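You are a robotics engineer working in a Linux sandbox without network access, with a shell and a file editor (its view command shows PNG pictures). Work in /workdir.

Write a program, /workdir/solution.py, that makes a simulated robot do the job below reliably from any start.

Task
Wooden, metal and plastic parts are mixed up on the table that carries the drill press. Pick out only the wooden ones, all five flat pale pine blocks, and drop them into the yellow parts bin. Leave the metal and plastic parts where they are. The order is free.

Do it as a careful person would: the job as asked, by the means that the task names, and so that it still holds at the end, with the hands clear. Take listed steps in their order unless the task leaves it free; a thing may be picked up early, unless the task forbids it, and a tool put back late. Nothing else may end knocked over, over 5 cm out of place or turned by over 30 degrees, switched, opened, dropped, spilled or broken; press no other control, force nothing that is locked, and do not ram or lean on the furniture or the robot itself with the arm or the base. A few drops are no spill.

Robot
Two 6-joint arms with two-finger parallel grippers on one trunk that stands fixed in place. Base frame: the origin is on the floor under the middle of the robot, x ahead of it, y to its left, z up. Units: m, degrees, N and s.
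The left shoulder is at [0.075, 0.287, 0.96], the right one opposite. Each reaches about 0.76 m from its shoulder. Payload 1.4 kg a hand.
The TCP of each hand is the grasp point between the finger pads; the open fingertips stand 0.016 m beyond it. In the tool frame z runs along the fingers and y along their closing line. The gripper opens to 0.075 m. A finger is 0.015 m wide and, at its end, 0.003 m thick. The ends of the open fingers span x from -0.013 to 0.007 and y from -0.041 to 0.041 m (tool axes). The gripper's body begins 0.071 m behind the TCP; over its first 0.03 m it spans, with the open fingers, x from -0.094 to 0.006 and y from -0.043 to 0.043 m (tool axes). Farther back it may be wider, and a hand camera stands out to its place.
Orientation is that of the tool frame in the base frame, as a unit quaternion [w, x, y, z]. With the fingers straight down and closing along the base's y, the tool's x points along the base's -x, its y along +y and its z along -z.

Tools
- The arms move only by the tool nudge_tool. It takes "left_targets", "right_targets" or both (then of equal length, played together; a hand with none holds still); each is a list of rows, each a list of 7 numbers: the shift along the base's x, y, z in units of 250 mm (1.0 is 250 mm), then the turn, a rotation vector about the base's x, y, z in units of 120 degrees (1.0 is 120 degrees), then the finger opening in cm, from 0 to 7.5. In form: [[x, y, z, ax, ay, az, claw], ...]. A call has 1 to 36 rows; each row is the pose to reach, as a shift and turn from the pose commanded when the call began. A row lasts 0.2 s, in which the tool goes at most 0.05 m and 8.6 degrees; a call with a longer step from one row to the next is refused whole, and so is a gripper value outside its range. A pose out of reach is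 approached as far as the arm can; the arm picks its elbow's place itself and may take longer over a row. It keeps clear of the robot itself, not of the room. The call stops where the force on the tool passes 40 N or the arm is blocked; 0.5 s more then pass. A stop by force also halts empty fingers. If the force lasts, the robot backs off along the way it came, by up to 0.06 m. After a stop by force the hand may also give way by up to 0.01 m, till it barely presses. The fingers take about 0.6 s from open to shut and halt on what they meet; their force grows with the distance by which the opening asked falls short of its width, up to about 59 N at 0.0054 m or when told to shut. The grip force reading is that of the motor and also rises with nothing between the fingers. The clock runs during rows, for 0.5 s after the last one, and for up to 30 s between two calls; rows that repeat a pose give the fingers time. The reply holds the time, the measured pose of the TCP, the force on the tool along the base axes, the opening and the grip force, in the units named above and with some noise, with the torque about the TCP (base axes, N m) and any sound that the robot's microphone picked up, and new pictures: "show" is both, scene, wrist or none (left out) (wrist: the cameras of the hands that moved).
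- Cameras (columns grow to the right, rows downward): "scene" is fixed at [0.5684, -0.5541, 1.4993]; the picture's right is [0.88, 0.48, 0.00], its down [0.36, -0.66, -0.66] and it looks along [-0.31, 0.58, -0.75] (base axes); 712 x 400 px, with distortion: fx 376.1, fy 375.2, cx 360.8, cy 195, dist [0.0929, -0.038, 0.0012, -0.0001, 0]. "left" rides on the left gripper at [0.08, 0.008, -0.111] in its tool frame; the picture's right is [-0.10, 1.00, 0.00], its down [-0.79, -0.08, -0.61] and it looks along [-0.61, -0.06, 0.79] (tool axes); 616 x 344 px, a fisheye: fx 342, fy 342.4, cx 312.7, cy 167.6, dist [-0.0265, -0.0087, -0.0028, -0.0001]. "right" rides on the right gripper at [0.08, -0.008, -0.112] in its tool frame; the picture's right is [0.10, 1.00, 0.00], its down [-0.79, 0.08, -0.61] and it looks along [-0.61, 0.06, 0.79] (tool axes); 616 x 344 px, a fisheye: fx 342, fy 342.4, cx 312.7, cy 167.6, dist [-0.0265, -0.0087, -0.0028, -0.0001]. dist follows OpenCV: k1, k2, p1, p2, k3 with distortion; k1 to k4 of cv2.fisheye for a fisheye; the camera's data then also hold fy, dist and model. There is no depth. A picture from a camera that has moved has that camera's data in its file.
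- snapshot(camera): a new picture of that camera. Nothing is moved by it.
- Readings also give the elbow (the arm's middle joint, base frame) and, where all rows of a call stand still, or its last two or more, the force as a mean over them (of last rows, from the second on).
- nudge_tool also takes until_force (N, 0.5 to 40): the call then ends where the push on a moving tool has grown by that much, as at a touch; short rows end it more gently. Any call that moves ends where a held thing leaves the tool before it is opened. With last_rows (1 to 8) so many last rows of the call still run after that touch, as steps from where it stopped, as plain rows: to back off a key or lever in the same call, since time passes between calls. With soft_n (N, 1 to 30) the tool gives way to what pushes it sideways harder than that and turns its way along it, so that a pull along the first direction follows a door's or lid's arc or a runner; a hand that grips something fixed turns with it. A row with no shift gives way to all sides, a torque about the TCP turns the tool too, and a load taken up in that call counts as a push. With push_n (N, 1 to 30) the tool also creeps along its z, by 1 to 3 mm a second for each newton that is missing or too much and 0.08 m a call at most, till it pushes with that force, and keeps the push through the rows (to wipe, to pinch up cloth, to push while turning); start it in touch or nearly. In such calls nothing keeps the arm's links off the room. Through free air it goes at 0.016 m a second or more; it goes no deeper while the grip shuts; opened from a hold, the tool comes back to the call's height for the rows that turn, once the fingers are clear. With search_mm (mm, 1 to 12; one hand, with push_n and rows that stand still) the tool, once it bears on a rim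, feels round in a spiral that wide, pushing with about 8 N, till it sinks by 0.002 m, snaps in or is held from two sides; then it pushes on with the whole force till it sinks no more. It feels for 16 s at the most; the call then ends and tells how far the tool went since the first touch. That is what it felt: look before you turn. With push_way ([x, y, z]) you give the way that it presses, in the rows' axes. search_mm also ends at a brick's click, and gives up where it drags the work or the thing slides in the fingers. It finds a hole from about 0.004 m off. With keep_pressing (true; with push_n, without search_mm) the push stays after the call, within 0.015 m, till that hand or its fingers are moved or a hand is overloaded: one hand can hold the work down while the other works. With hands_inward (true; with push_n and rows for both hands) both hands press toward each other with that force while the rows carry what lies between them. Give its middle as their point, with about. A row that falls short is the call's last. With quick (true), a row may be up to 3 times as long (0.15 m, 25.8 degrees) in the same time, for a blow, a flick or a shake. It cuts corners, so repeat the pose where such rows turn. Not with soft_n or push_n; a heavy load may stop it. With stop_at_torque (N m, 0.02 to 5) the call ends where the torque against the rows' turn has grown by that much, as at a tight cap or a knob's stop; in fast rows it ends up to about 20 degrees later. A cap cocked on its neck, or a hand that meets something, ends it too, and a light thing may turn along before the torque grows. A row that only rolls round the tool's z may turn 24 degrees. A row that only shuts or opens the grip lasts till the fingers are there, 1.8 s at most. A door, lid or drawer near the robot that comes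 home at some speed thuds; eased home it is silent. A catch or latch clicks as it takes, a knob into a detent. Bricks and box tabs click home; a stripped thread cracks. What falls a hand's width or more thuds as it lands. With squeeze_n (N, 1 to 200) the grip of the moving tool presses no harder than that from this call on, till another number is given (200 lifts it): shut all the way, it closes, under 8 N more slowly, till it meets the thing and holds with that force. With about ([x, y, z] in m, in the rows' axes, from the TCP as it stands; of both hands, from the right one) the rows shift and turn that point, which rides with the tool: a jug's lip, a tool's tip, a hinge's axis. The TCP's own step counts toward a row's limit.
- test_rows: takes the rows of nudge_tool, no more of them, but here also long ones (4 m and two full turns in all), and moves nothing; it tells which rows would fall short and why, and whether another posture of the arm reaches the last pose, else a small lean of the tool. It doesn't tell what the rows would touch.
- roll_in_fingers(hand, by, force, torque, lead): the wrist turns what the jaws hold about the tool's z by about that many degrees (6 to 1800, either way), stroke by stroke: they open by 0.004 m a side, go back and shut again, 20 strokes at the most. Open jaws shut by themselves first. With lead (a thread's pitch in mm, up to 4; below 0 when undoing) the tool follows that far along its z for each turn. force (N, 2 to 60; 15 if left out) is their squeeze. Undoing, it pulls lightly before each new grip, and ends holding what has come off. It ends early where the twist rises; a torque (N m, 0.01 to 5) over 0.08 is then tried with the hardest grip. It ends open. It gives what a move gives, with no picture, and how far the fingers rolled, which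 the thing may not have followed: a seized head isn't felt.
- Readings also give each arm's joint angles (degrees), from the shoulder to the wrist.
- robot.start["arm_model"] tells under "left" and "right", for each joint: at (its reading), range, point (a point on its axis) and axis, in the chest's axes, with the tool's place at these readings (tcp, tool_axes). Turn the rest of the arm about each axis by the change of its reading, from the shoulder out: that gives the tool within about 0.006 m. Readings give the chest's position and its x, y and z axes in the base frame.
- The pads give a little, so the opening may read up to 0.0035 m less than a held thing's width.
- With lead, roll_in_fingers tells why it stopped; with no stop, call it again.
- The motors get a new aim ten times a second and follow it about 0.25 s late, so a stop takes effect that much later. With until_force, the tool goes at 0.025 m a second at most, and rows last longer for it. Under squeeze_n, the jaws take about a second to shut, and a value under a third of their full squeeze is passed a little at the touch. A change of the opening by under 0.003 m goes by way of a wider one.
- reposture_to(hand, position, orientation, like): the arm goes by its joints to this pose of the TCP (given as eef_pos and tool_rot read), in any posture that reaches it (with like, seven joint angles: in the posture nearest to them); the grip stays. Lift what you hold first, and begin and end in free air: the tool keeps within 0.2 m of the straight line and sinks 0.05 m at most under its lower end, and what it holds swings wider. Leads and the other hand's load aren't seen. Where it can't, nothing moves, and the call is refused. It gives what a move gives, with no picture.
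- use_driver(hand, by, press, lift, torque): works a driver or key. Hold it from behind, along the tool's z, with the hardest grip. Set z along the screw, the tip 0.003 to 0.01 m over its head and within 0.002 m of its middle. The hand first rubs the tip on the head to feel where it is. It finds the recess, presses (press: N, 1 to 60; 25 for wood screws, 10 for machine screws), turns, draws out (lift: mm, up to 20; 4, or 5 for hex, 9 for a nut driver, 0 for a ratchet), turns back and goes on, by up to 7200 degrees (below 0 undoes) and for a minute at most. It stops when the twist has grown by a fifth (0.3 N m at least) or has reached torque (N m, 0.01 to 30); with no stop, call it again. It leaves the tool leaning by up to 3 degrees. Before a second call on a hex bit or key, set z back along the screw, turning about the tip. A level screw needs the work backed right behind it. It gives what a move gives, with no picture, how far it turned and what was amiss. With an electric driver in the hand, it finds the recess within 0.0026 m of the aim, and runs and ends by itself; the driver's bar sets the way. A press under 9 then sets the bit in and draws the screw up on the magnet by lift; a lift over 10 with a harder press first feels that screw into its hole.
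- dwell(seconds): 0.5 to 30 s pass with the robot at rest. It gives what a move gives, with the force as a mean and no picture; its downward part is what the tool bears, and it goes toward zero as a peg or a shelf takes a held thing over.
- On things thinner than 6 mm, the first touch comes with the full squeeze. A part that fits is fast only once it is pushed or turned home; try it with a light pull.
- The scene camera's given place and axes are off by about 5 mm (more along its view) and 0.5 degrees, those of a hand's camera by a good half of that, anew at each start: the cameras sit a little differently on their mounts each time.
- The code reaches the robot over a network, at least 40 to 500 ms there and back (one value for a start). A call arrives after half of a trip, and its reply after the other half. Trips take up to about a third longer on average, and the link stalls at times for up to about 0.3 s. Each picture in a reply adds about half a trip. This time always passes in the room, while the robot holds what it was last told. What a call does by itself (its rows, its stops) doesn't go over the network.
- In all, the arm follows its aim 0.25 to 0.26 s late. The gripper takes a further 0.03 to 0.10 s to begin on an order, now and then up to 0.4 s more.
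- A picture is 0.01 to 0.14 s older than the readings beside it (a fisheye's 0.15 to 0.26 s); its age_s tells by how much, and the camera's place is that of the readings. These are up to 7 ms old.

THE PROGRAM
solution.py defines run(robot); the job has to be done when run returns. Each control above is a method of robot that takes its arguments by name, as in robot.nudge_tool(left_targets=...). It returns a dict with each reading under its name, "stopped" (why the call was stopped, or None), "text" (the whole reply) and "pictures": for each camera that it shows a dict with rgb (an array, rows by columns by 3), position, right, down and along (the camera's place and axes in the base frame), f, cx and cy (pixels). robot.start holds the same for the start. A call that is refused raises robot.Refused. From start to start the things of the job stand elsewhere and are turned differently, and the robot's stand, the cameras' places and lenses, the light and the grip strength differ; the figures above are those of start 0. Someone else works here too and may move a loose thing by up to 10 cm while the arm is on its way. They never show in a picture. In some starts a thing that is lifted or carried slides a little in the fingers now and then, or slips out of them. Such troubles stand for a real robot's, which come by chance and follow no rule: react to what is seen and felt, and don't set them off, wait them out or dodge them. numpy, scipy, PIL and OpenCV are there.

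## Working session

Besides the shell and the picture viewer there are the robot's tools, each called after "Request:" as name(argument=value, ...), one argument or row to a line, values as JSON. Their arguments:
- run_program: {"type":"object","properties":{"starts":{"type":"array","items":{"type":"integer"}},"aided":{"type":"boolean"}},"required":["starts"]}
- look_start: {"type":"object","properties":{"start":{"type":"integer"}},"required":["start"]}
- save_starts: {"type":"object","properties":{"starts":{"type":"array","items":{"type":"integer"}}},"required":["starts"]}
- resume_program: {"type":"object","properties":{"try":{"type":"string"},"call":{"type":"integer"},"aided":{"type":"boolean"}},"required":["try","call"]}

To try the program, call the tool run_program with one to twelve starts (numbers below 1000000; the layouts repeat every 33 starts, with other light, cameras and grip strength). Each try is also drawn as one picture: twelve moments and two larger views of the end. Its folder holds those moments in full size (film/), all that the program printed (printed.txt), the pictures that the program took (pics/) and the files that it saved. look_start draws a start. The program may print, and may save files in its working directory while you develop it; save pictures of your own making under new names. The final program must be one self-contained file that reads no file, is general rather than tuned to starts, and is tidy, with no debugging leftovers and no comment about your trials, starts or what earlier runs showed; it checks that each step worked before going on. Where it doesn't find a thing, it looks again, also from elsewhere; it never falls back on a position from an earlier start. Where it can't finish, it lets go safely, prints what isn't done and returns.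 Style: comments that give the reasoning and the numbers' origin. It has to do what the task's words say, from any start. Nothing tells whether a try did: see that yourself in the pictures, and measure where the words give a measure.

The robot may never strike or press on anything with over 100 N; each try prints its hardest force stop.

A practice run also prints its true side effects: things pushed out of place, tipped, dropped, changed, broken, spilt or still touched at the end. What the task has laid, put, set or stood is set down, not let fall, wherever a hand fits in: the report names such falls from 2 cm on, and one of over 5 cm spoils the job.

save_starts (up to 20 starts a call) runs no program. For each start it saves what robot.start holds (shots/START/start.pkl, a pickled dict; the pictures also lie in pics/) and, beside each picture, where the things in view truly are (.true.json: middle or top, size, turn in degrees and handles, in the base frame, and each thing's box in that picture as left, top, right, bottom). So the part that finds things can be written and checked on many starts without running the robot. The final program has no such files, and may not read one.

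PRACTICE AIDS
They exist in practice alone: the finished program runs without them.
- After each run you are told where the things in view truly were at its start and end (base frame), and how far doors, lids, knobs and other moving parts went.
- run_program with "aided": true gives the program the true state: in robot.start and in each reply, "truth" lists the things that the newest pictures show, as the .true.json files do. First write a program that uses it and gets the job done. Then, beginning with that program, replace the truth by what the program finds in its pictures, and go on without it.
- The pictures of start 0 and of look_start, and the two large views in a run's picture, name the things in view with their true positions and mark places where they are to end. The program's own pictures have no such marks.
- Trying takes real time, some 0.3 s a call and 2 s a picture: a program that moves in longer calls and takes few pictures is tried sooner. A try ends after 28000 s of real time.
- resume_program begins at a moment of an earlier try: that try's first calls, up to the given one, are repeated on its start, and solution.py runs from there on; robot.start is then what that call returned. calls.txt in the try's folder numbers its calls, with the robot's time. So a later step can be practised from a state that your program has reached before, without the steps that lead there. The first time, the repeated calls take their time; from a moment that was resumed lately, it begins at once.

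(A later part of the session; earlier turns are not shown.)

```bash
cd /workdir && cat src/c_world.py
```

```text
# ------------------------------------------------------------ what lies where

PART_HEIGHT = 0.018
BIN_FLOOR = 0.004  # over the table
SAME_PLACE = 0.02, 10  # a block that is found within this distance and angle has not moved
WOOD_COLOUR = 0.12     # of the wood cue: midway between the table and the palest pine
KNOWN_PLACE = spreads(level=0.003, yaw=1.5)
# Points across a block's middle plane, 5 mm in from its sides.
BLOCK_CORE = np.array([[x, y, 0] for x in np.linspace(-0.04, 0.04, 7)
                       for y in np.linspace(-0.025, 0.025, 5)])

# Opposite corners of boxes, from the middle of the press's base (x toward its column): its
# table with all above it, the table's bracket and the column. Measured, and 10 mm added.
PRESS_OVERHEAD = [((-0.245, -0.140, 0.265), (0.020, 0.140, 0.9)),
                  ((-0.020, -0.060, 0.230), (0.200, 0.060, 0.9)),
                  ((0.070, -0.065, 0.000), (0.200, 0.065, 0.9))]
# The bin's walls and lip, from its middle; thickened outward so that nothing fits through them.
BIN_WALLS = [((-0.13, 0.066, -0.045), (0.10, 0.090, 0.045)),
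             ((-0.13, -0.090, -0.045), (0.10, -0.066, 0.045)),
             ((-0.13, -0.090, -0.045), (-0.106, 0.090, 0.045)),
             ((0.103, -0.090, -0.045), (0.12, 0.090, 0.006))]


def box_between(pose, corner, opposite):
    return pose @ shift(*np.add(corner, opposite) / 2), np.subtract(opposite, corner)


def collides(pose, things):
    """Whether a block at this pose would be inside one of the things."""
    core = apply(pose, BLOCK_CORE)
    return any((thing.depth(core) > 0).any() for thing in things)


def steep(view, points):
    """Whether the view looks down on the points by 22 degrees at least; flatter views mislead."""
    sight = view.eye - points
    return length(sight[..., :2]) < 2.5 * sight[..., 2]


def wood_share(views, pose, cover=None):
    """The share of a block's place that looks like wood in the best view; NaN if unseen."""
    core = apply(pose, BLOCK_CORE)
    shares = []
    for view in views:
        colours = view.sample(view.cues["wood"], view.project(core))
        shown = np.isfinite(colours) & steep(view, core)
        if cover is not None:
            shown &= ~cover.crossed(view.eye, core)
        if shown.mean() > 1 / 3:
            shares.append(np.mean(colours[shown] > WOOD_COLOUR))
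    return max(shares, default=np.nan)


def bin_overlap(views, pose):
    """How well a bin at this pose covers just what is yellow, from 0 to 1; NaN if too little shows.

    A bin in its right place gets 0.85 or more. Wood, which may lie in it, does not count.
    """
    both = either = 0
    for view in views:
        covered = np.any([view.silhouette(apply(pose, piece.corners)) for piece in BIN.pieces], axis=0)
        counted = ~view.hidden & (view.cues["wood"] < WOOD_COLOUR)
        yellow = grown(shrunk(view.is_yellow, 2), 2)
        both += np.sum(counted & covered & yellow)
        # From the scene camera, the arms and the press may hide a part of the bin.
        either += np.sum(counted & (covered | yellow if view.on_hand else yellow))
    return both / either if either > 3000 else np.nan


def resting_poses():
    """The ways in which a block can rest over the origin: on an edge, or flat on another."""
    tilts = [turn(x=angle) for angle in (10, 20, 30, 45, 60, 75, 90)]
    tilts += [turn(y=angle) for angle in (8, 16, 25, 40, 55, 70, 90)]
    poses = np.array([turn(z=yaw) @ tilt for yaw in range(0, 360, 12) for tilt in tilts])
    poses = raised(poses, -apply(poses, BLOCK.corners)[..., 2].min(axis=1))
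    return np.r_[poses, [shift(z=1.5 * BLOCK_SIZE[2]) @ turn(z=yaw) for yaw in range(0, 180, 12)]]


def fitted(views, thing, reach, others=()):
    """The thing's support after a fit, and the thing."""
    fit(views, [thing], reach, others=others)
    return support(views, thing, others), thing


def first(option):
    return option[0]


class Workplace:
    """The table's height and the things on it, as last seen."""

    def __init__(self):
        self.table = self.bin = self.press = None
        self.bin_is_sure = True  # whether it was in its place when that was last in view
        self.blocks = []  # those outside the bin
        self.seen = []    # those of them that the last look showed
        self.binned = []  # the poses of those that were laid in the bin
        self.parts = []   # the metal and plastic parts, as boxes (pose, size)
        self.ground = np.empty((0, 2))  # points on which something has been seen to stand

    @property
    def things(self):
        return self.blocks + [thing for thing in (self.bin, self.press) if thing is not None]

    def find_table(self, views):
        """Take the table's height from the bin, seen by several cameras."""
        grid = table_grid(0.01)

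        def agreement(height):
            masks = np.array([np.nan_to_num(view.from_above(view.is_yellow, grid, height)) > 0.5
                              for view in views]).sum(axis=0)
            return np.sum(masks * (masks - 1)) / (masks.sum() + 1)

        middle = max(np.arange(0.55, 0.95, 0.01), key=agreement)
        found = find_rectangles(views, BIN, middle - BIN_SIZE[2] / 2, 0.007)
        best, most = None, 0.5
        for (_, pose), end in itertools.product(found[:2], (0, 180)):
            thing = Thing(BIN, pose @ turn(z=end), spreads(0.05, 0.05, yaw=30))
            for reach in (0.06, 0.015):
                fit(views, [thing], reach, move_views=True)
            if (score := support(views, thing)) > most:
                best, most = (thing, [view.pose for view in views]), score
            for view in views:
                view.pose = view.prior
        if best is not None:
            self.bin = best[0]
            self.table = self.bin.pose[2, 3] - BIN_SIZE[2] / 2
            for view, pose in zip(views, best[1]):
                view.pose = pose

    def find_press(self, views):
        """Find the press by its dark base, whose long side faces the robot.

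        Its own table hides much of it, so it is enough that this side and the
        free end are both seen: a dark corner with the pale table all round it.
        """
        found = find_rectangles(views, PRESS_BASE, self.table, 0.007, self.bin,
                                yaws=np.arange(75, 106, 5))
        most = 3
        for _, pose in found[:12]:
            press = Thing(PRESS_BASE, pose, ON_TABLE)
            fit(views, [press], 0.02, others=[self.bin])
            side = end = 0
            for view in views:
                points, normals, edges, _ = view.find_edges(press, [self.bin], 0.004)
                x, y, _ = press.local(points[np.abs(view.misses(points, normals, edges)) < 2]).T
                side += np.sum(y > PRESS_BASE_SIZE[1] / 2 - 0.001)
                end += np.sum(x < 0.001 - PRESS_BASE_SIZE[0] / 2)
            if min(side, end) > most:
                self.press, most = press, min(side, end)

    def find_parts(self, view):
        """Renew the boxes round the other small things, as far as the view shows them.

        They are red or full of corners. The table is plain, and its edges are straight.
        """
        cell, height = 0.002, self.table + PART_HEIGHT / 2
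        grid = table_grid(cell)
        known = np.any([view.silhouette(thing.corners()) for thing in self.things], axis=0)
        paleness, red, known = (view.from_above(image, grid, height)
                                for image in (view.paleness, shrunk(view.is_red, 2), known))
        corners = np.sqrt(np.abs(cv2.cornerMinEigenVal(np.nan_to_num(paleness), 5)))
        steep = length(grid - view.eye[:2]) < 1.7 * (view.eye[2] - height)
        shown = steep & shrunk(known < 0.5, 4)
        busy = shown & ((corners > 0.045) | (red > 0.5))
        busy = grown(shrunk(grown(busy, 3), 7), 4)  # joins the specks and wipes out thin lines
        surely_shown = shrunk(shown, 10)
        self.parts = [(pose, size) for pose, size in self.parts if not
                      surely_shown[tuple(((pose[:2, 3] - grid[0, 0]) / cell).astype(int))]]
        for contour in cv2.findContours(busy.astype(np.uint8), cv2.RETR_EXTERNAL,
                                        cv2.CHAIN_APPROX_NONE)[0]:
            middle, size, yaw = cv2.minAreaRect(
                grid[contour[:, 0, 1], contour[:, 0, 0]].astype(np.float32))
            pose = shift(*middle, height) @ turn(z=yaw)
            if max(size) < 0.085 and all(apart(pose, other) > 0.02 for other, _ in self.parts):
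                self.parts.append((pose, np.r_[np.maximum(size, 0.036), PART_HEIGHT]))

    def block_guesses(self, views, least_score):
        found = find_rectangles(views, BLOCK, self.table, 0.003, self.bin)
        return [pose for score, pose in found[:30] if score > least_score
                and not collides(pose, [self.bin]) and wood_share(views, pose, self.bin) > 0.75]

    def tumbled_guesses(self, view):
        """Poses other than flat on the table, for each patch of wood that no flat block explains.

        The picture is laid on a level plane, and each resting pose is scored by the
        wood that its shadow on that plane covers, less the bare ground.
        """
        cell, height = 0.003, self.table + BLOCK_SIZE[2]
        grid = table_grid(cell)
        known = [self.bin] + [block for block in self.blocks if self.lies_flat(block.pose)]
        known = grown(np.any([view.silhouette(thing.corners()) for thing in known], axis=0), 2)
        votes = np.where(known, 0, np.clip(view.cues["wood"] / 0.08 - 1, -1, 1))
        votes = np.nan_to_num(view.from_above(votes, grid, height))
        _, _, patches, middles = cv2.connectedComponentsWithStats(shrunk(votes > 0, 3).astype(np.uint8))
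        guesses = []
        for area, (column, row) in zip(patches[1:, cv2.CC_STAT_AREA], middles[1:].astype(int)):
            middle = np.r_[grid[row, column], height]
            if not (0.0003 < area * cell ** 2 < 0.015 and steep(view, middle)):
                continue
            patch = np.pad(votes, 36)[row:row + 73, column:column + 73]
            options = []
            for pose in raised(resting_poses(), self.table):
                scale = (view.eye[2] - pose[2, 3]) / (view.eye[2] - height)
                pose[:3, 3] = view.eye + scale * (middle - view.eye)
                rays = apply(pose, BLOCK.corners) - view.eye
                outline = view.eye[:2] + rays[:, :2] * (height - view.eye[2]) / rays[:, 2:] - middle[:2]
                shadow = np.zeros((57, 57), np.float32)
                cv2.fillConvexPoly(shadow, cv2.convexHull((outline[:, ::-1] / cell + 28.5).astype(np.int32)), 1)
                _, score, _, at = cv2.minMaxLoc(cv2.matchTemplate(patch, shadow, cv2.TM_CCORR))
                options.append((score, shift(*scale * cell * (np.array(at[::-1]) - 8)) @ pose))
            guesses += [pose for _, pose in sorted(options, key=first)[-12:]]
        return guesses

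    def lies_flat(self, pose):
        """Whether a block's corners are all within 5 mm of where they are when it lies on the table."""
        heights = np.sort(apply(pose, BLOCK.corners)[:, 2]) - self.table
        return np.abs(heights - np.repeat([0, BLOCK_SIZE[2]], 4)).max() < 0.005

    def laid_flat(self, pose, spread=ON_TABLE):
        return Thing(BLOCK, shift(*pose[:2, 3], self.table + BLOCK_SIZE[2] / 2) @ turn(z=heading(pose)), spread)

    def anchored(self, pose):
        """A block at this pose, tied to where it was seen before if it still lies there."""
        if not self.lies_flat(pose):
            return Thing(BLOCK, pose, TUMBLED)
        block = self.laid_flat(pose)
        for known, end in itertools.product(self.blocks, (0, 180)):
            if self.lies_flat(known.pose) and near(block.pose @ turn(z=end), known.pose, *SAME_PLACE):
                return Thing(BLOCK, block.pose @ turn(z=end), KNOWN_PLACE, self.laid_flat(known.pose).pose)
        return block

    def align(self, views):
        """Correct the cameras' poses by the bin and the blocks that are plain to see."""
        plain = [self.bin]
        tumbled = [block for block in self.blocks if not self.lies_flat(block.pose)]
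        for pose in self.block_guesses(views, 0.5):
            if not collides(pose, plain + tumbled):
                plain.append(self.anchored(pose))
        fit(views, plain, 0.012, move_views=True)

    def follow_bin(self, views):
        """Take the bin's new place if the views speak clearly for another one.

        Its two long sides alone, a third of the outline, don't tell where it is. A small
        change is rather an error of the camera's pose, so the bin stays tied then.
        """
        def merit(borne_out, thing):
            overlap, way = bin_overlap(views, thing.pose), apart(thing.pose, self.bin.pose)
            plausible = overlap > 0.8 and (borne_out > 0.35 or way < SAME_PLACE[0])
            return overlap + borne_out / 3 - way if plausible else 0

        yaws = heading(self.bin.pose) + np.arange(-45, 46, 7.5)
        guesses = [pose for _, pose in find_rectangles(views, BIN, self.table, 0.007, yaws=yaws)[:3]]
        options = [fitted(views, Thing(BIN, pose, ON_TABLE), 0.03, self.blocks)
                   for pose in [self.bin.pose] + guesses]
        score, found = max(((merit(*option), option[1]) for option in options), key=first)
        if score > merit(support(views, self.bin, self.blocks), self.bin) + 0.05:
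            if near(found.pose, self.bin.prior, *SAME_PLACE):
                found.prior, found.spread = self.bin.prior, KNOWN_PLACE
            self.bin = found
            for view in views:
                view.pose = view.prior
            self.align(views)
        if (overlap := bin_overlap(views, self.bin.pose)) > 0.8 or overlap < 0.5:
            self.bin_is_sure = overlap > 0.8

    def find_blocks(self, views, tumbled):
        """The blocks that the views show outside the bin.

        Blocks that lie end to end can look like one in between, and a block's end
        like its side. So the places where blocks were seen before count double, and
        their rivals half. A pose that is free to tilt fits more easily and counts less.
        """
        flat = [block for block in self.blocks if self.lies_flat(block.pose)]
        odd = [block.pose for block in self.blocks if block not in flat]
        if tumbled or odd:
            odd += self.tumbled_guesses(views[0])
        trials = [(block.pose, KNOWN_PLACE, 2) for block in flat]
        for poses, spread, weight in (self.block_guesses(views, 0.2), ON_TABLE, 1), (odd, TUMBLED, 0.75):
            trials += [(pose, spread, weight / (1 + collides(pose, flat))) for pose in poses]
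        options = []
        for pose, spread, weight in trials:
            others = [self.bin] + [block for block in self.blocks if not collides(pose, [block])]
            score, block = fitted(views, Thing(BLOCK, pose, spread), 0.008, others)
            options.append((weight * score, block.pose))
        seen = []
        for score, pose in sorted(options, key=first, reverse=True):
            in_press = self.press is not None and self.press.depth(pose[:3, 3]) > 0
            if not (score < 0.22 or in_press or collides(pose, seen + [self.bin])
                    or wood_share(views, pose, self.bin) < 0.75):
                seen.append(self.anchored(pose))
        return seen

    def update(self, views, tumbled=False):
        """Bring all up to date, the cameras' poses too. With tumbled, look for blocks in any pose."""
        self.bin = Thing(BIN, self.bin.pose, KNOWN_PLACE)
        self.align(views)
        self.follow_bin(views)
        self.seen = self.find_blocks(views, tumbled)
        fit(views, self.seen + [self.bin], 0.004, move_views=True)
        # A block that was not seen is kept, unless its place shows something else.
        self.blocks = self.seen + [block for block in self.blocks
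                                   if not collides(block.pose, self.seen + [self.bin])
                                   and not wood_share(views, block.pose, self.bin) < 0.6]
        if self.press is None and len(views) == 1:
            self.find_press(views)
        for view in views:
            if view.on_hand:
                self.find_parts(view)
        self.ground = np.vstack([self.ground] + [thing.corners()[:, :2] for thing in self.things])

    def lies_in_bin(self, view, pose):
        """Whether the view shows wood in the bin, right under a block that left the hand at this pose."""
        below = raised(pose, min(0, self.bin.pose[2, 3] - pose[2, 3]))
        if self.bin.depth(below[:3, 3]) > 0 and wood_share([view], below) > 0.5:
            self.binned.append(below)
            return True
        return False

    def has_fallen_into_bin(self, view, pose):
        """Whether a block lost at this pose shows in the bin, if only as wood where there was none."""
        piles = [shift(*old[:2, 3], self.table + 0.03) @ turn(z=heading(old)) for old in self.binned]
        new = view.cues["wood"] > WOOD_COLOUR
        for pile in piles:
            new &= ~view.silhouette(apply(pile, box_corners(BLOCK_SIZE + [0.01, 0.01, 0.04])))
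        inside = apply(self.bin.pose, np.array(list(itertools.product(
            np.arange(-0.095, 0.09, 0.005), np.arange(-0.06, 0.061, 0.005), [0]))))
        area = np.nansum(view.sample(new, view.project(inside))) * 0.005 ** 2
        return self.lies_in_bin(view, pose) or area > 0.1 * BLOCK_SIZE[0] * BLOCK_SIZE[1]

    def inside_table(self, poses):
        """How far the poses lie inside the area that is known to be table."""
        borders = ConvexHull(self.ground).equations
        return -(poses[..., :2, 3] @ borders[:, :2].T + borders[:, 2]).max(axis=-1)

    def boxes(self, without=None):
        """All that stands on the table, as boxes. Without the bin means: within its walls."""
        solids = [thing for thing in self.things if thing is not without]
        boxes = self.parts + [(thing.pose, thing.shape.size) for thing in solids]
        if self.press is not None:
            boxes += [box_between(self.press.pose, *ends) for ends in PRESS_OVERHEAD]
        if without is self.bin:
            boxes += [box_between(self.bin.pose, *ends) for ends in BIN_WALLS]
        return boxes
```

```bash
cd /workdir && cat src/d_arm.py src/e_plan.py
```

```text
# ------------------------------------------------------------------- the arms

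FINGERS_DOWN = turn(y=180)
FINGERTIP = 0.016  # beyond the TCP
LET_GO = 0.010     # how much wider than a block the fingers open to let it go


def tool_poses(numbers):
    """Poses from rows of x, y, z, yaw, roll and pitch.

    With all angles 0 the fingers point down. The pitch is about their closing
    line; below zero, the fingertips lead and the wrist stays nearer the robot.
    """
    numbers = np.asarray(numbers, float)
    rows = numbers.reshape(-1, 6)
    poses = np.tile(np.eye(4), (len(rows), 1, 1))
    poses[:, :3, :3] = Rotation.from_euler("ZXY", rows[:, 3:], degrees=True).as_matrix()
    poses[:, :3, 3] = rows[:, :3]
    return (poses @ FINGERS_DOWN).reshape(numbers.shape[:-1] + (4, 4))


def tool_numbers(pose):
    angles = Rotation.from_matrix((pose @ FINGERS_DOWN)[:3, :3]).as_euler("ZXY", degrees=True)
    return np.r_[pose[:3, 3], angles]


def hand_spheres(opening, held=None):
    """The hand, with a block held at that pose, as rows of x, y, z, radius (tool frame).

    A finger is a triangular plate, straight at the back and slanting forward,
    that thickens from 3 mm at its tip to 23.5 mm at its root.
    """
    rows = []
    for z in np.linspace(FINGERTIP, -0.062, 9):
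        front = np.interp(z, [-0.049, -0.040, -0.025, 0.005, 0.016],
                          [-0.095, -0.068, -0.046, -0.019, -0.007])
        outer = opening / 2 + np.interp(z, [-0.053, 0.016], [0.0235, 0.003])
        rows += [(x, side * outer, z, 0) for side in (-1, 1)
                 for x in np.linspace(front, 0.007, 2 + int((0.007 - front) / 0.018))]
    rows += [(x, y, -0.078, 0.012) for x in (-0.082, -0.056, -0.03, -0.005)
             for y in (-0.032, 0, 0.032)]                              # slides
    rows += [(-0.044, 0, z, 0.033) for z in (-0.11, -0.145, -0.18)]     # motors
    rows += [(0.02, 0, -0.116, 0.01), (0.05, 0, -0.116, 0.01), (0.086, 0, -0.119, 0.022)]  # camera
    if held is not None:
        rows += [(*point, 0) for point in apply(held, np.r_[BLOCK.corners, BLOCK.points[::4]])]
    return np.array(rows)


def distance_to_boxes(points, boxes):
    """Distance of each point from the nearest of the boxes (pose, size); negative inside."""
    flat = points.reshape(-1, 3).T.astype(np.float32)
    nearest = np.ones(flat.shape[1], np.float32)
    for pose, size in boxes:
        inverse = np.linalg.inv(pose).astype(np.float32)
        beyond = np.abs(inverse[:3, :3] @ flat + inverse[:3, 3:]) - np.float32(size)[:, None] / 2
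        outside = np.sqrt(np.square(np.maximum(beyond, 0)).sum(axis=0))
        nearest = np.minimum(nearest, outside + np.minimum(beyond.max(axis=0), 0))
    return nearest.reshape(points.shape[:-1])


class Linkage:
    """An arm's joints and wrist, worked out in closed form from the tool's pose.

    Joint 1 swings the arm's plane, joints 2 to 4 bend in it, and the axes of
    joints 5 and 6 meet in that plane at a point that is fixed in the tool.
    """

    def __init__(self, model, chest):
        used = [0, 1, 3, 4, 5, 6]  # the model lists a fixed third joint
        points = np.array(model["point"])[used] + chest
        axes = np.array(model["axis"])[used]
        tool = shift(*(np.array(model["tcp"]) + chest))
        tool[:3, :3] = np.array(model["tool_axes"]).T
        wrist = points[5] + axes[5] * ((points[4] - points[5]) @ axes[5])
        self.wrist = (wrist - tool[:3, 3]) @ tool[:3, :3]
        self.root = np.r_[points[0, :2], points[1, 2]]
        self.offset, self.upper, self.fore, self.drop = length(
            np.diff([self.root, *points[1:4], wrist], axis=0))
        signs = np.sign(np.sum(axes * self.jacobian(tool)[3:].T, axis=1))
        travel = np.array(model["range"])[used] - np.array(model["at"])[used, None]
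        self.limits = np.sort(self.solve(tool)[0][:, None] + signs[:, None] * travel, axis=1)

    def solve(self, poses):
        """Joint angles, by this class's own zeros, and the wrist's points and axes."""
        wrist = poses[..., :3, :3] @ self.wrist + poses[..., :3, 3]
        out = unit((wrist - self.root) * [1, 1, 0])
        across = np.cross([0, 0, 1], out)
        ahead = unit(np.cross(poses[..., :3, 2], across))
        up = np.cross(ahead, across)
        knuckle = wrist + self.drop * up
        shoulder = self.root + self.offset * out
        span = knuckle - shoulder
        cosine = (length(span) ** 2 - self.upper ** 2 - self.fore ** 2) / (2 * self.upper * self.fore)
        bend = np.arccos(np.clip(cosine, -1, 1))

        def angle(vector, sine_axis, cosine_axis):
            return np.arctan2(np.sum(vector * sine_axis, -1), np.sum(vector * cosine_axis, -1))

        lift = angle(span, out, [0, 0, 1]) - np.arctan2(self.fore * np.sin(bend),
                                                        self.upper + self.fore * np.cos(bend))
        angles = [angle(out, [0, 1, 0], [1, 0, 0]), lift, bend,
                  np.pi + angle(up, out, [0, 0, 1]) - lift - bend,
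                  angle(poses[..., :3, 2], across, -up),
                  angle(ahead, poses[..., :3, 1], -poses[..., :3, 0])]
        forearm = out * np.sin(lift + bend)[..., None] + np.cos(lift + bend)[..., None] * [0, 0, 1]
        return np.degrees(np.stack(angles, axis=-1)), dict(
            shoulder=shoulder, knuckle=knuckle, wrist=wrist, forearm=forearm, ahead=ahead,
            across=across, up=up, spare=self.upper + self.fore - length(span))

    def jacobian(self, pose):
        """The tool's shift and turn for one degree of each joint; a column a joint."""
        frame = self.solve(pose)[1]
        elbow = frame["knuckle"] - self.fore * frame["forearm"]
        points = [self.root, frame["shoulder"], elbow, frame["knuckle"], *[frame["wrist"]] * 2]
        axes = [[0, 0, 1], *[frame["across"]] * 3, frame["ahead"], pose[:3, 2]]
        return np.c_[np.radians(np.cross(axes, pose[:3, 3] - points)), axes].T

    def reach_left(self, poses, offsets):
        """How far the poses are from the arm's limits; a degree of a joint counts as 3 mm."""
        angles, frame = self.solve(poses)
        low, high = self.limits.T + offsets
        return np.minimum(frame["spare"], 0.003 * np.minimum(angles - low, high - angles).min(axis=-1))

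    def spheres(self, poses, hand):
        """Middles and radii of spheres that fill the hand, wrist and forearm at each pose."""
        frame = self.solve(poses)[1]
        # Joint 5's motor stands 0.1 m ahead of the wrist; over it sit its bracket and joint 4.
        wrist = np.array([[0.045, 0, 0, 0.040], [0.072, 0, 0, 0.043],
                          [0.045, 0.025, 0.035, 0.025], [0.045, -0.025, 0.035, 0.025],
                          [0, 0.015, self.drop, 0.042], [0, -0.015, self.drop, 0.042]])
        axes = np.stack([frame["ahead"], frame["across"], frame["up"]], axis=-2)
        back = np.arange(0.06, self.fore, 0.06)[:, None]
        centres = np.concatenate([
            apply(poses, hand[:, :3]), frame["wrist"][..., None, :] + wrist[:, :3] @ axes,
            frame["knuckle"][..., None, :] - back * frame["forearm"][..., None, :]], axis=-2)
        return centres, np.r_[hand[:, 3], wrist[:, 3], [0.04] * len(back)]


def lowest_point(poses, hand):
    return (apply(poses, hand[:, :3])[..., 2] - hand[:, 3]).min(axis=-1)


def squared_up(held):
    """The pose, in the tool frame, that a block takes as the pads shut on it."""
    across = held[:3, np.abs(held[1, :3]).argmax()]
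    return moved(held, np.r_[0, -held[1, 3], 0, np.degrees(np.cross(across, across.round()))])


def shortfall(value, wanted):
    """A cost that is 0 where the value is as wanted, and 1 where it is down to zero."""
    return np.maximum(0, 1 - value / wanted) ** 2


class Setback(Exception):
    """A step did not work; the job goes on from what is seen next."""


class ReadingError:
    """How a hand's true pose differs from the one that is read.

    Most of it comes from a fixed offset in each joint, found by least squares
    over all looks. What the last look leaves over is trusted near that look only.
    """
    AT_FIRST = spreads(0.006, 0.006, 3, 3)     # "some millimetres and 2 to 6 degrees"
    LEFT_OVER = spreads(0.004, 0.004, 0.8, 0.8)  # from sag and play, which no offset explains

    def __init__(self, linkage, pose):
        self.linkage, self.sums = linkage, np.eye(6, 7) / 3 ** 2
        self.learn(pose, pose, self.AT_FIRST)

    def learn(self, read, true, spread):
        error, jacobian = difference(true, read), self.linkage.jacobian(read)
        self.sums += jacobian.T / spread ** 2 @ np.c_[jacobian, error]
        self.covariance = np.linalg.inv(self.sums[:, :6])
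        self.offsets = self.covariance @ self.sums[:, 6]
        self.last, self.remainder = read, error - jacobian @ self.offsets

    def nearness(self, read):
        return np.exp(-length(difference(read, self.last) / np.repeat([0.15, 60], 3)) ** 2)

    def at(self, read):
        return self.linkage.jacobian(read) @ self.offsets + self.nearness(read) * self.remainder

    def spread(self, read):
        jacobian = self.linkage.jacobian(read)
        return np.sqrt(np.diag(jacobian @ self.covariance @ jacobian.T)
                       + (1 - 0.8 * self.nearness(read)) * self.LEFT_OVER ** 2)


class Arm:
    """One arm with its camera. Poses are true ones, as far as the pictures tell."""

    def __init__(self, robot, side):
        self.robot, self.side, self.reply = robot, side, robot.start
        self.linkage = Linkage(robot.start["arm_model"][side],
                               np.array(robot.start["chest position"]))
        self.error = ReadingError(self.linkage, self.read_pose)
        self.command, self.opening = self.read_pose, FULL_OPENING
        self.held = None  # the held block's pose in the tool frame
        picture = robot.start["pictures"][side]
        self.tint = table_tint(picture["rgb"])
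        self.given_mount = np.linalg.inv(self.read_pose) @ camera_pose(picture)
        self.mount, self.mount_support = self.given_mount, 0

    @property
    def read_pose(self):
        pose = shift(*self.reply[self.side + "_eef_pos"])
        pose[:3, :3] = Rotation.from_quat(np.roll(self.reply[self.side + "_tool_rot"], -1)).as_matrix()
        return pose

    @property
    def pose(self):
        return moved(self.read_pose, self.error.at(self.read_pose))

    @property
    def width(self):
        return self.reply[self.side + "_width"]

    @property
    def hand(self):
        return hand_spheres(max(self.width, self.opening), self.held)

    def as_read(self, pose):
        return moved(pose, -self.error.at(moved(pose, -self.error.at(pose))))

    def reach_left(self, poses):
        return self.linkage.reach_left(poses, self.error.offsets)

    def room_left(self, poses, boxes, hand):
        """The least gap between the boxes and the arm at each pose."""
        centres, radii = self.linkage.spheres(poses, hand)
        return (distance_to_boxes(centres, boxes) - radii).min(axis=-1)

    def box(self):
        """A box round the hand and wrist as they stand, for the other arm to keep out of."""
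        centres, radii = self.linkage.spheres(self.pose, self.hand)
        return box_between(np.eye(4), (centres.T - radii).min(axis=1), (centres.T + radii).max(axis=1))

    def view(self, picture=None):
        """A view through the hand's camera, taken now unless the picture is given."""
        if picture is None:
            picture = self.robot.snapshot(camera=self.side)["pictures"][self.side]
        if self.width > FULL_OPENING - 0.0006:
            self.calibrate(picture)
        view = View(picture, self.tint, np.eye(4), self.error.spread(self.read_pose),
                    self.mount, self.width)
        if self.held is not None:
            # Between the pads a block can slide two ways, and turn about their closing line.
            block = Thing(BLOCK, self.held, np.array([0.008, 0.001, 0.004, 1, 8, 1]))
            fit([view], [block], 0.012)
            self.held = block.pose
            view.hidden |= grown(view.silhouette(block.corners()), 12)
        view.pose = view.prior = self.pose
        return view

    def calibrate(self, picture):
        """Find how the camera sits on the hand (about 3 mm off) from the fingers' outline."""
        view = View(picture, self.tint, self.given_mount, spreads(0.003, 0.003, 0.3, 0.3))
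        fingers = Thing(FingerOutline(), np.eye(4), spreads())
        fit([view], [fingers], 0.007, move_views=True)
        if (score := support([view], fingers)) > self.mount_support:
            self.mount, self.mount_support = view.pose, score

    def learn(self, view, things):
        """Take the hand's true pose from a fitted view; the more it shows, the more it counts."""
        shown = np.clip(sum(support([view], thing, things) for thing in things), 0.01, 1)
        self.error.learn(self.read_pose, view.pose, self.error.LEFT_OVER / np.sqrt(shown))

    def send(self, commands):
        """Play commanded poses, one a row. Raises Setback where the arm is held up."""
        for done in range(0, len(commands), 36):
            part = commands[done:done + 36]
            rows = [[*(difference(pose, self.command) / np.repeat([0.25, 120], 3)).tolist(),
                     100 * float(self.opening)] for pose in part]
            try:
                self.reply = self.robot.nudge_tool(**{self.side + "_targets": rows})
            except self.robot.Refused as refusal:
                raise Setback(str(refusal)) from refusal
            self.command = part[-1]
            if self.reply["stopped"]:
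                self.command = self.read_pose
                raise Setback(self.reply["stopped"])

    def move(self, *poses, step=0.03, keep_lag=False):
        """Go through the poses in straight lines, by step a row.

        Friction leaves the tool some millimetres behind its command. With
        keep_lag that lead stays, which makes a short move onward exact.
        """
        lead = difference(self.command, self.read_pose) * keep_lag
        corners = [self.command] + [moved(self.as_read(pose), lead) for pose in poses]
        commands = []
        for start, end in itertools.pairwise(map(tool_numbers, corners)):
            change = end - start
            rows = int(max(length(change[:3]) / step, np.abs(change[3:]).sum() / 7)) + 1
            # The repeated last row keeps the lagging arm from cutting the corner.
            commands += [*tool_poses(np.linspace(start, end, rows + 1)[1:]), tool_poses(end)]
        self.send(commands)

    def settle(self, pose):
        """Work off what friction leaves of the way to the pose."""
        for _ in range(4):
            if near(pose, self.pose, 0.004, 2):
                return
            error = difference(pose, self.pose)
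            if length(difference(self.command, self.read_pose)[:3] + error[:3]) > 0.04:
                raise Setback("the hand is held up short of its aim")
            self.send([moved(self.command, np.clip(0.9 * error, -4, 4))])
< truncated lines 311-312 >
...ef lower(self, pose, step):
        """Go down to the pose in steps, steering at each. Gives the height that is left.

        Friction holds the tool up to 15 mm over its command. If it stays higher it
        has met something, on which the soft joints then press with some 10 N.
        """
        start = self.pose
        count = int(abs(start[2, 3] - pose[2, 3]) / step) + 1
        for share in np.linspace(0, 1, count + 1)[1:]:
            self.move(moved(start, share * difference(pose, start)), keep_lag=True)
            if self.read_pose[2, 3] - self.command[2, 3] > 0.02:
                break
        return self.pose[2, 3] - pose[2, 3]

    def press(self):
        """Go on down till the tool no longer follows; the soft joints then press with some 5 N."""
        for _ in range(3):
            height = self.pose[2, 3]
            self.send([raised(self.command, -0.007)])
            if height - self.pose[2, 3] < 0.0015:
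                return
        raise Setback("the fingertips meet nothing")

    def drag(self, way):
        """Go this level way slowly, steering five times, and keep pressing down as before."""
        start = self.pose
        for share in (0.25, 0.5, 0.75, 1, 1):
            aim = shift(*share * way, self.pose[2, 3] - start[2, 3]) @ start
            self.move(aim, step=0.006, keep_lag=True)

    def set_fingers(self, opening):
        self.opening = min(opening, FULL_OPENING)
        self.send([self.command] * 2)

    def let_go(self, away):
        """Open by a little, which needs no room, and fully only at the pose away."""
        if not self.holds_block():
            raise Setback("a block has slipped out")
        self.held = None
        self.set_fingers(self.width + LET_GO)
        self.move(away, step=0.02)
        self.set_fingers(FULL_OPENING)

    def holds_block(self):
        """Whether the shut fingers stand a block's width or thickness apart."""
        return self.opening == 0 and np.abs(self.width - BLOCK_SIZE[1:]).min() < 0.006


# ------------------------------------------------------------------- planning

PAD = np.array([-0.003, 0, 0.009])  # the middle of what the pads cover of a flat block's side
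TIP_CLEARANCE = 0.002  # over the table, in a grip
HOVER = 0.036          # over a grip: the fingertips then clear the block by 19 mm
SLIDE_LOSS = 0.014     # how much less a slid block moves than the yielding arm reads
STACK_PLACES = (-0.053, 0.046)  # along the bin, from its middle: two blocks end to end
DECK = box_between(np.eye(4), (-0.2, -0.45, 0), (0.19, 0.45, 0.87))  # the robot's own
BARRED = 1000          # the least cost of a path that cannot be taken


def combinations(*values):
    """One array for each argument; together they hold every combination of the values."""
    return np.array(list(itertools.product(*values))).T


def poses_with(point, places, yaw, roll, pitch):
    """Tool poses at these angles that bring a point of the tool frame to the places."""
    poses = tool_poses(np.column_stack(np.broadcast_arrays(0, 0, 0, yaw, roll, pitch)))
    poses[:, :3, 3] = places - poses[:, :3, :3] @ point
    return poses


def cheapest(options, costs):
    """The least cost and its option. The cost is infinite if none will do."""
    if len(costs) == 0:
        return np.inf, None
    return np.min(costs), options[np.argmin(costs)]


class Planner:
    """Chooses poses and paths for one arm by trying many against the workplace.

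    A pose that costs under 1 is an easy one; from 2 on it is tight.
    """

    def __init__(self, arm, other_arm, place):
        self.arm, self.other_arm, self.place = arm, other_arm, place
        self.failures = []  # tool poses at which a step has failed

    def costs(self, stages, hand, without=None):
        """For each option, what its tightest stage lacks in reach and room.

        Poses are kept 20 mm clear of things and 40 mm inside the arm's reach if that
        can be had. With under 3 and 8 mm, about the arm's error, they are ruled out.
        A first stage like one that has failed costs more, so another way is tried.
        """
        stages = np.array(stages)
        reach = self.arm.reach_left(stages).min(axis=0)
        room = np.zeros(len(reach))
        room[reach > 0.008] = self.arm.room_left(
            stages[:, reach > 0.008], self.place.boxes(without) + [DECK], hand).min(axis=0)
        costs = 2 * shortfall(reach, 0.04) + 2 * shortfall(room, 0.02)
        for failed in self.failures:
            costs += (apart(stages[0], failed) < 0.03) & (stages[0, :, :3, 0] @ failed[:3, 0] > 0.97)
        return np.where(room > 0.003, costs, np.inf)

    def grip(self, pose, without, thorough=True):
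        """Cost and pose of the best grip across the width or thickness of a block at pose.

        The hand may lean sideways by 7 degrees to get away from something; the
        higher fingertip then still covers 9 mm of a flat block's side.
        """
        hand = hand_spheres(FULL_OPENING)
        choices = ((24, 12, 0, -12, -24, -36), (-0.022, 0, 0.022), (-7, 0, 7)) if thorough else (
            (0, -12, -24, -36), (0,), (0,))
        side, pitch, offset, lean = combinations((-1, 1), *choices)
        x, y, z = np.outer(min(pose[:3, 1], pose[:3, 2], key=lambda axis: abs(axis[2])), side)
        poses = poses_with(PAD, pose[:3, 3] + np.outer(offset, pose[:3, 0]),
                           np.degrees(np.arctan2(-x, y)), np.degrees(np.arcsin(z)) + lean, pitch)
        poses = raised(poses, np.maximum(0, self.place.table + TIP_CLEARANCE - lowest_point(poses, hand)))
        costs = self.costs([poses, raised(poses, HOVER)], hand, without)
        return cheapest(poses, costs + ((pitch + 12) / 45) ** 2 + (offset / 0.04) ** 2 + abs(lean) / 20)

    def lookout(self, pose):
        """A pose over and behind this one, from where the camera sees its surroundings."""
        up, back, inward = combinations((0.10, 0.075, 0.05), (0.02, 0), (0, 0.03, 0.06, 0.09))
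        poses = pose @ [shift(x, 0, -z) for x, z in zip(back, up)]
        poses[:, 2, 3] = pose[2, 3] + up
        poses[:, :2, 3] += np.outer(inward, unit(self.arm.linkage.root[:2] - pose[:2, 3]))
        costs = self.costs(np.linspace(poses, raised(pose, HOVER), 4, endpoint=False), self.arm.hand)
        cost, best = cheapest(poses, costs + 5 * (inward - up - back))
        return best if cost < np.inf else raised(pose, HOVER)

    def overlook(self, pose):
        """A pose from where the camera looks steeply down on the table at and around this place."""
        spot = np.r_[pose[:2, 3], self.place.table]
        x, y, z, yaw, pitch = combinations(np.arange(-0.18, 0.07, 0.04), (-0.08, -0.04, 0, 0.04, 0.08),
                                           (0.14, 0.18), (-40, 0, 40), (-10, 5, 20))
        poses = poses_with(np.zeros(3), spot + np.c_[x, y, z], yaw, 0, pitch)
        cameras = poses @ self.arm.mount
        sight = unit(spot - cameras[:, :3, 3])
        # The fingers hide the picture's lower half, so the spot belongs 10 degrees over its middle.
        aim = cameras[:, :3, :3] @ turn(x=10)[:3, 2]
        costs = self.costs([poses], self.arm.hand) + 30 * length(sight - aim) ** 2 + 4 * length(sight[:, :2]) ** 2
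        cost, best = cheapest(poses, costs + (yaw / 100) ** 2)
        return best if cost < np.inf else self.arm.pose

    def over_rim(self, poses):
        """The poses lifted till the hand and its block clear the bin's rim by 25 mm."""
        clear = self.place.table + BIN_SIZE[2] + 0.025
        poses = raised(poses, np.maximum(0, clear - lowest_point(poses, self.arm.hand)))
        poses[..., :2, 3] += 0.3 * (self.place.bin.pose[:2, 3] - poses[..., :2, 3])
        return poses

    def release(self, heights):
        """Cost, pose and stack for letting the held block go in the bin.

        The lower stack is preferred, and else the one away from the low lip.
        """
        held, bin_pose = self.arm.held, self.place.bin.pose
        stack, inward, yaw, pitch, gap = combinations(
            (0, 1), (0, 0.008, 0.02, 0.035), (-12, 0, 12, 168, 180, 192),
            np.arange(-42, 26, 6), (0.005, 0.014, 0.026, 0.04))
        stack = stack.astype(int)
        along, height = np.take(STACK_PLACES, stack), np.take(heights, stack)
        places = bin_pose[:3, 3] + np.outer(along - np.sign(along) * inward, bin_pose[:3, 0])
        poses = poses_with(held[:3, 3], places, heading(bin_pose) + yaw, 0, pitch)
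        hand = hand_spheres(self.arm.width + LET_GO, held)
        floor = self.place.table + BIN_FLOOR
        poses = raised(poses, floor + np.minimum(height + gap, 0.07) - lowest_point(poses, hand))
        fall = (poses @ held)[:, 2, 3] - floor - height - BLOCK_SIZE[2] / 2
        costs = self.costs(np.linspace(poses, self.over_rim(poses), 3), hand, self.place.bin)
        costs += (fall / 0.04) ** 2 + inward / 0.008 + 3 * height / BLOCK_SIZE[2] + 1.5 * stack
        return *cheapest(poses, costs), stack[np.argmin(costs)]

    def hand_over(self, taker):
        """Cost and pose for laying the held block where the taker's arm can grip it best."""
        place, start = self.place, self.arm.pose @ self.arm.held
        spots = np.array([shift(x, y, place.table + BLOCK_SIZE[2] / 2 + 0.001)
                          for x, y in table_grid(0.02).reshape(-1, 2)])
        spots = spots[place.inside_table(spots) > 0.035]
        spots = (spots[:, None] @ [turn(z=yaw) for yaw in range(0, 360, 20)]).reshape(-1, 4, 4)
        gaps = distance_to_boxes(apply(spots, BLOCK_CORE), place.boxes()).min(axis=1)
        spots = spots[gaps > 0.012]
        poses = spots @ np.linalg.inv(self.arm.held)
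        costs = self.costs([poses, raised(poses, HOVER)], hand_spheres(FULL_OPENING, self.arm.held))
        costs += length(spots[:, :2, 0] - start[:2, 0]) ** 2 / 6
        costs += 2 * apart(spots, start) + shortfall(place.inside_table(spots), 0.07)
        best = np.inf, None
        for i in np.argsort(costs):
            if costs[i] < best[0]:
                cost = costs[i] + 2 * min(3, taker.grip(spots[i], None, thorough=False)[0])
                best = min(best, (cost, poses[i]), key=first)
        return best

    def slide(self, block, grip_cost):
        """Cost, pose on the block's top and way for sliding it to where it can be gripped.

        Only the pads at the very fingertips hold the wood better than the table
        does, so the hand leans by 15 degrees at most.
        """
        place, hand = self.place, hand_spheres(0)
        x, y, yaw, pitch = combinations((-0.028, 0, 0.028), (-0.013, 0, 0.013),
                                        np.arange(-160, 161, 20), (-15, 0, 15))
        spots = apply(block.pose, np.c_[x, y, np.full(len(x), BLOCK_SIZE[2] / 2)])
        poses = poses_with([0, 0, FINGERTIP], spots, yaw, 0, pitch)
        touches = self.costs([poses, raised(poses, HOVER)], hand, block)
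        touches += (pitch / 40) ** 2 + (yaw / 300) ** 2 + 5 * abs(x) + 10 * abs(y)
        poses, touches = poses[np.argsort(touches)[:40]], np.sort(touches)[:40]
        best = np.inf, None, None
        for distance, angle in itertools.product((0.02, 0.035, 0.05, 0.07), range(0, 360, 30)):
            way = distance * (block.pose @ turn(z=angle))[:2, 0]
            track = np.linspace(block.pose, shift(*way + SLIDE_LOSS / 2 * unit(way)) @ block.pose, 6)
            gaps = distance_to_boxes(apply(track, BLOCK_CORE), place.boxes(block)).min(axis=1)
            if gaps.min() > min(gaps[0] - 0.001, 0.007) and place.inside_table(track[-1]) > 0.025:
                cost, pose = cheapest(poses, touches + self.costs([shift(*way) @ poses], hand, block))
                cost += 10 * distance + shortfall(gaps[-1], 0.02)
                if cost < best[0]:
                    cost += grip_cost(shift(*way) @ block.pose, block)
                    best = min(best, (cost, pose, way), key=first)
        return best

    def fall_risk(self, poses):
        """How much harm it would do if the held block slipped out at these tool poses.

        It is safest low over the bare table, away from things and from the table's edge.
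        """
        blocks, place = poses @ self.arm.held, self.place
        height = blocks[..., 2, 3] - place.table
        gap = distance_to_boxes(raised(blocks, -height)[..., :3, 3], place.boxes(place.bin))
        return 30 * height * (1 + 2 * shortfall(gap, 0.05) + 4 * shortfall(place.inside_table(blocks), 0.04))

    def route_costs(self, routes):
        """The cost of each route, a list of tool numbers: its length, more so where it is tight."""
        arm = self.arm
        poses = tool_poses(np.linspace(routes[:, :-1], routes[:, 1:], 12, axis=2))
        boxes = self.place.boxes() + [DECK, self.other_arm.box(),
                                      box_between(np.eye(4), (0, -1, 0), (1, 1, self.place.table))]
        rate, costs = 1 if arm.held is None else 1 + self.fall_risk(poses), 0
        for margin in arm.room_left(poses, boxes, arm.hand), arm.reach_left(poses):
            rate = rate + 30 * shortfall(margin, 0.025)
            # A hand that stands in a tight spot must be allowed to leave it.
            least, needed = margin.min(axis=(1, 2)), min(margin[0, 0, 0] - 0.002, 0)
            costs = costs + shortfall(least, 0.02) + (least < needed) * BARRED * (1 + needed - least)
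        legs = length(np.diff(routes, axis=1) * np.repeat([1, 0.002], 3))
        return costs + np.sum(legs * rate.mean(axis=2), axis=1)

    def path(self, goal):
        """Poses that lead to the goal.

        The best of the plain routes (up and in toward the robot, across, down)
        is bettered by ever smaller random changes to its three corners.
        """
        height, lean, *inward = combinations(self.place.table + np.array([0, 0.08, 0.13, 0.18]),
                                             (0, -20), (0, 0.04, 0.1), (0, 0.04, 0.1))
        routes = np.tile(np.repeat([tool_numbers(self.arm.pose), tool_numbers(goal)], (3, 2), axis=0),
                         (len(height), 1, 1))
        bends = routes[:, 1::2]
        bends[..., 2] = np.maximum(bends[..., 2], height[:, None])
        bends[..., 5] += lean[:, None]
        bends[..., :2] += np.transpose(inward)[..., None] * unit(self.arm.linkage.root[:2] - bends[..., :2])
        routes[:, 2] = bends.mean(axis=1)
        cost, route = cheapest(routes, self.route_costs(routes))
        chance = np.random.default_rng(0)
        for scale in np.geomspace(1, 0.3, 10 if cost > 1 else 0):
            changes = chance.normal(size=(40, 3, 6)) * (chance.random((40, 3, 6)) < 0.25)
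            routes = route + scale * np.pad(changes, [(1, 0), (1, 1), (0, 0)]) * [0.03, 0.03, 0.03, 30, 0, 15]
            cost, route = cheapest(routes, self.route_costs(routes))
        if cost > BARRED:
            raise Setback("there is no free path")
        return tool_poses(route[1:][np.r_[length(np.diff(route, axis=0))[:3] > 1e-6, True]])
```

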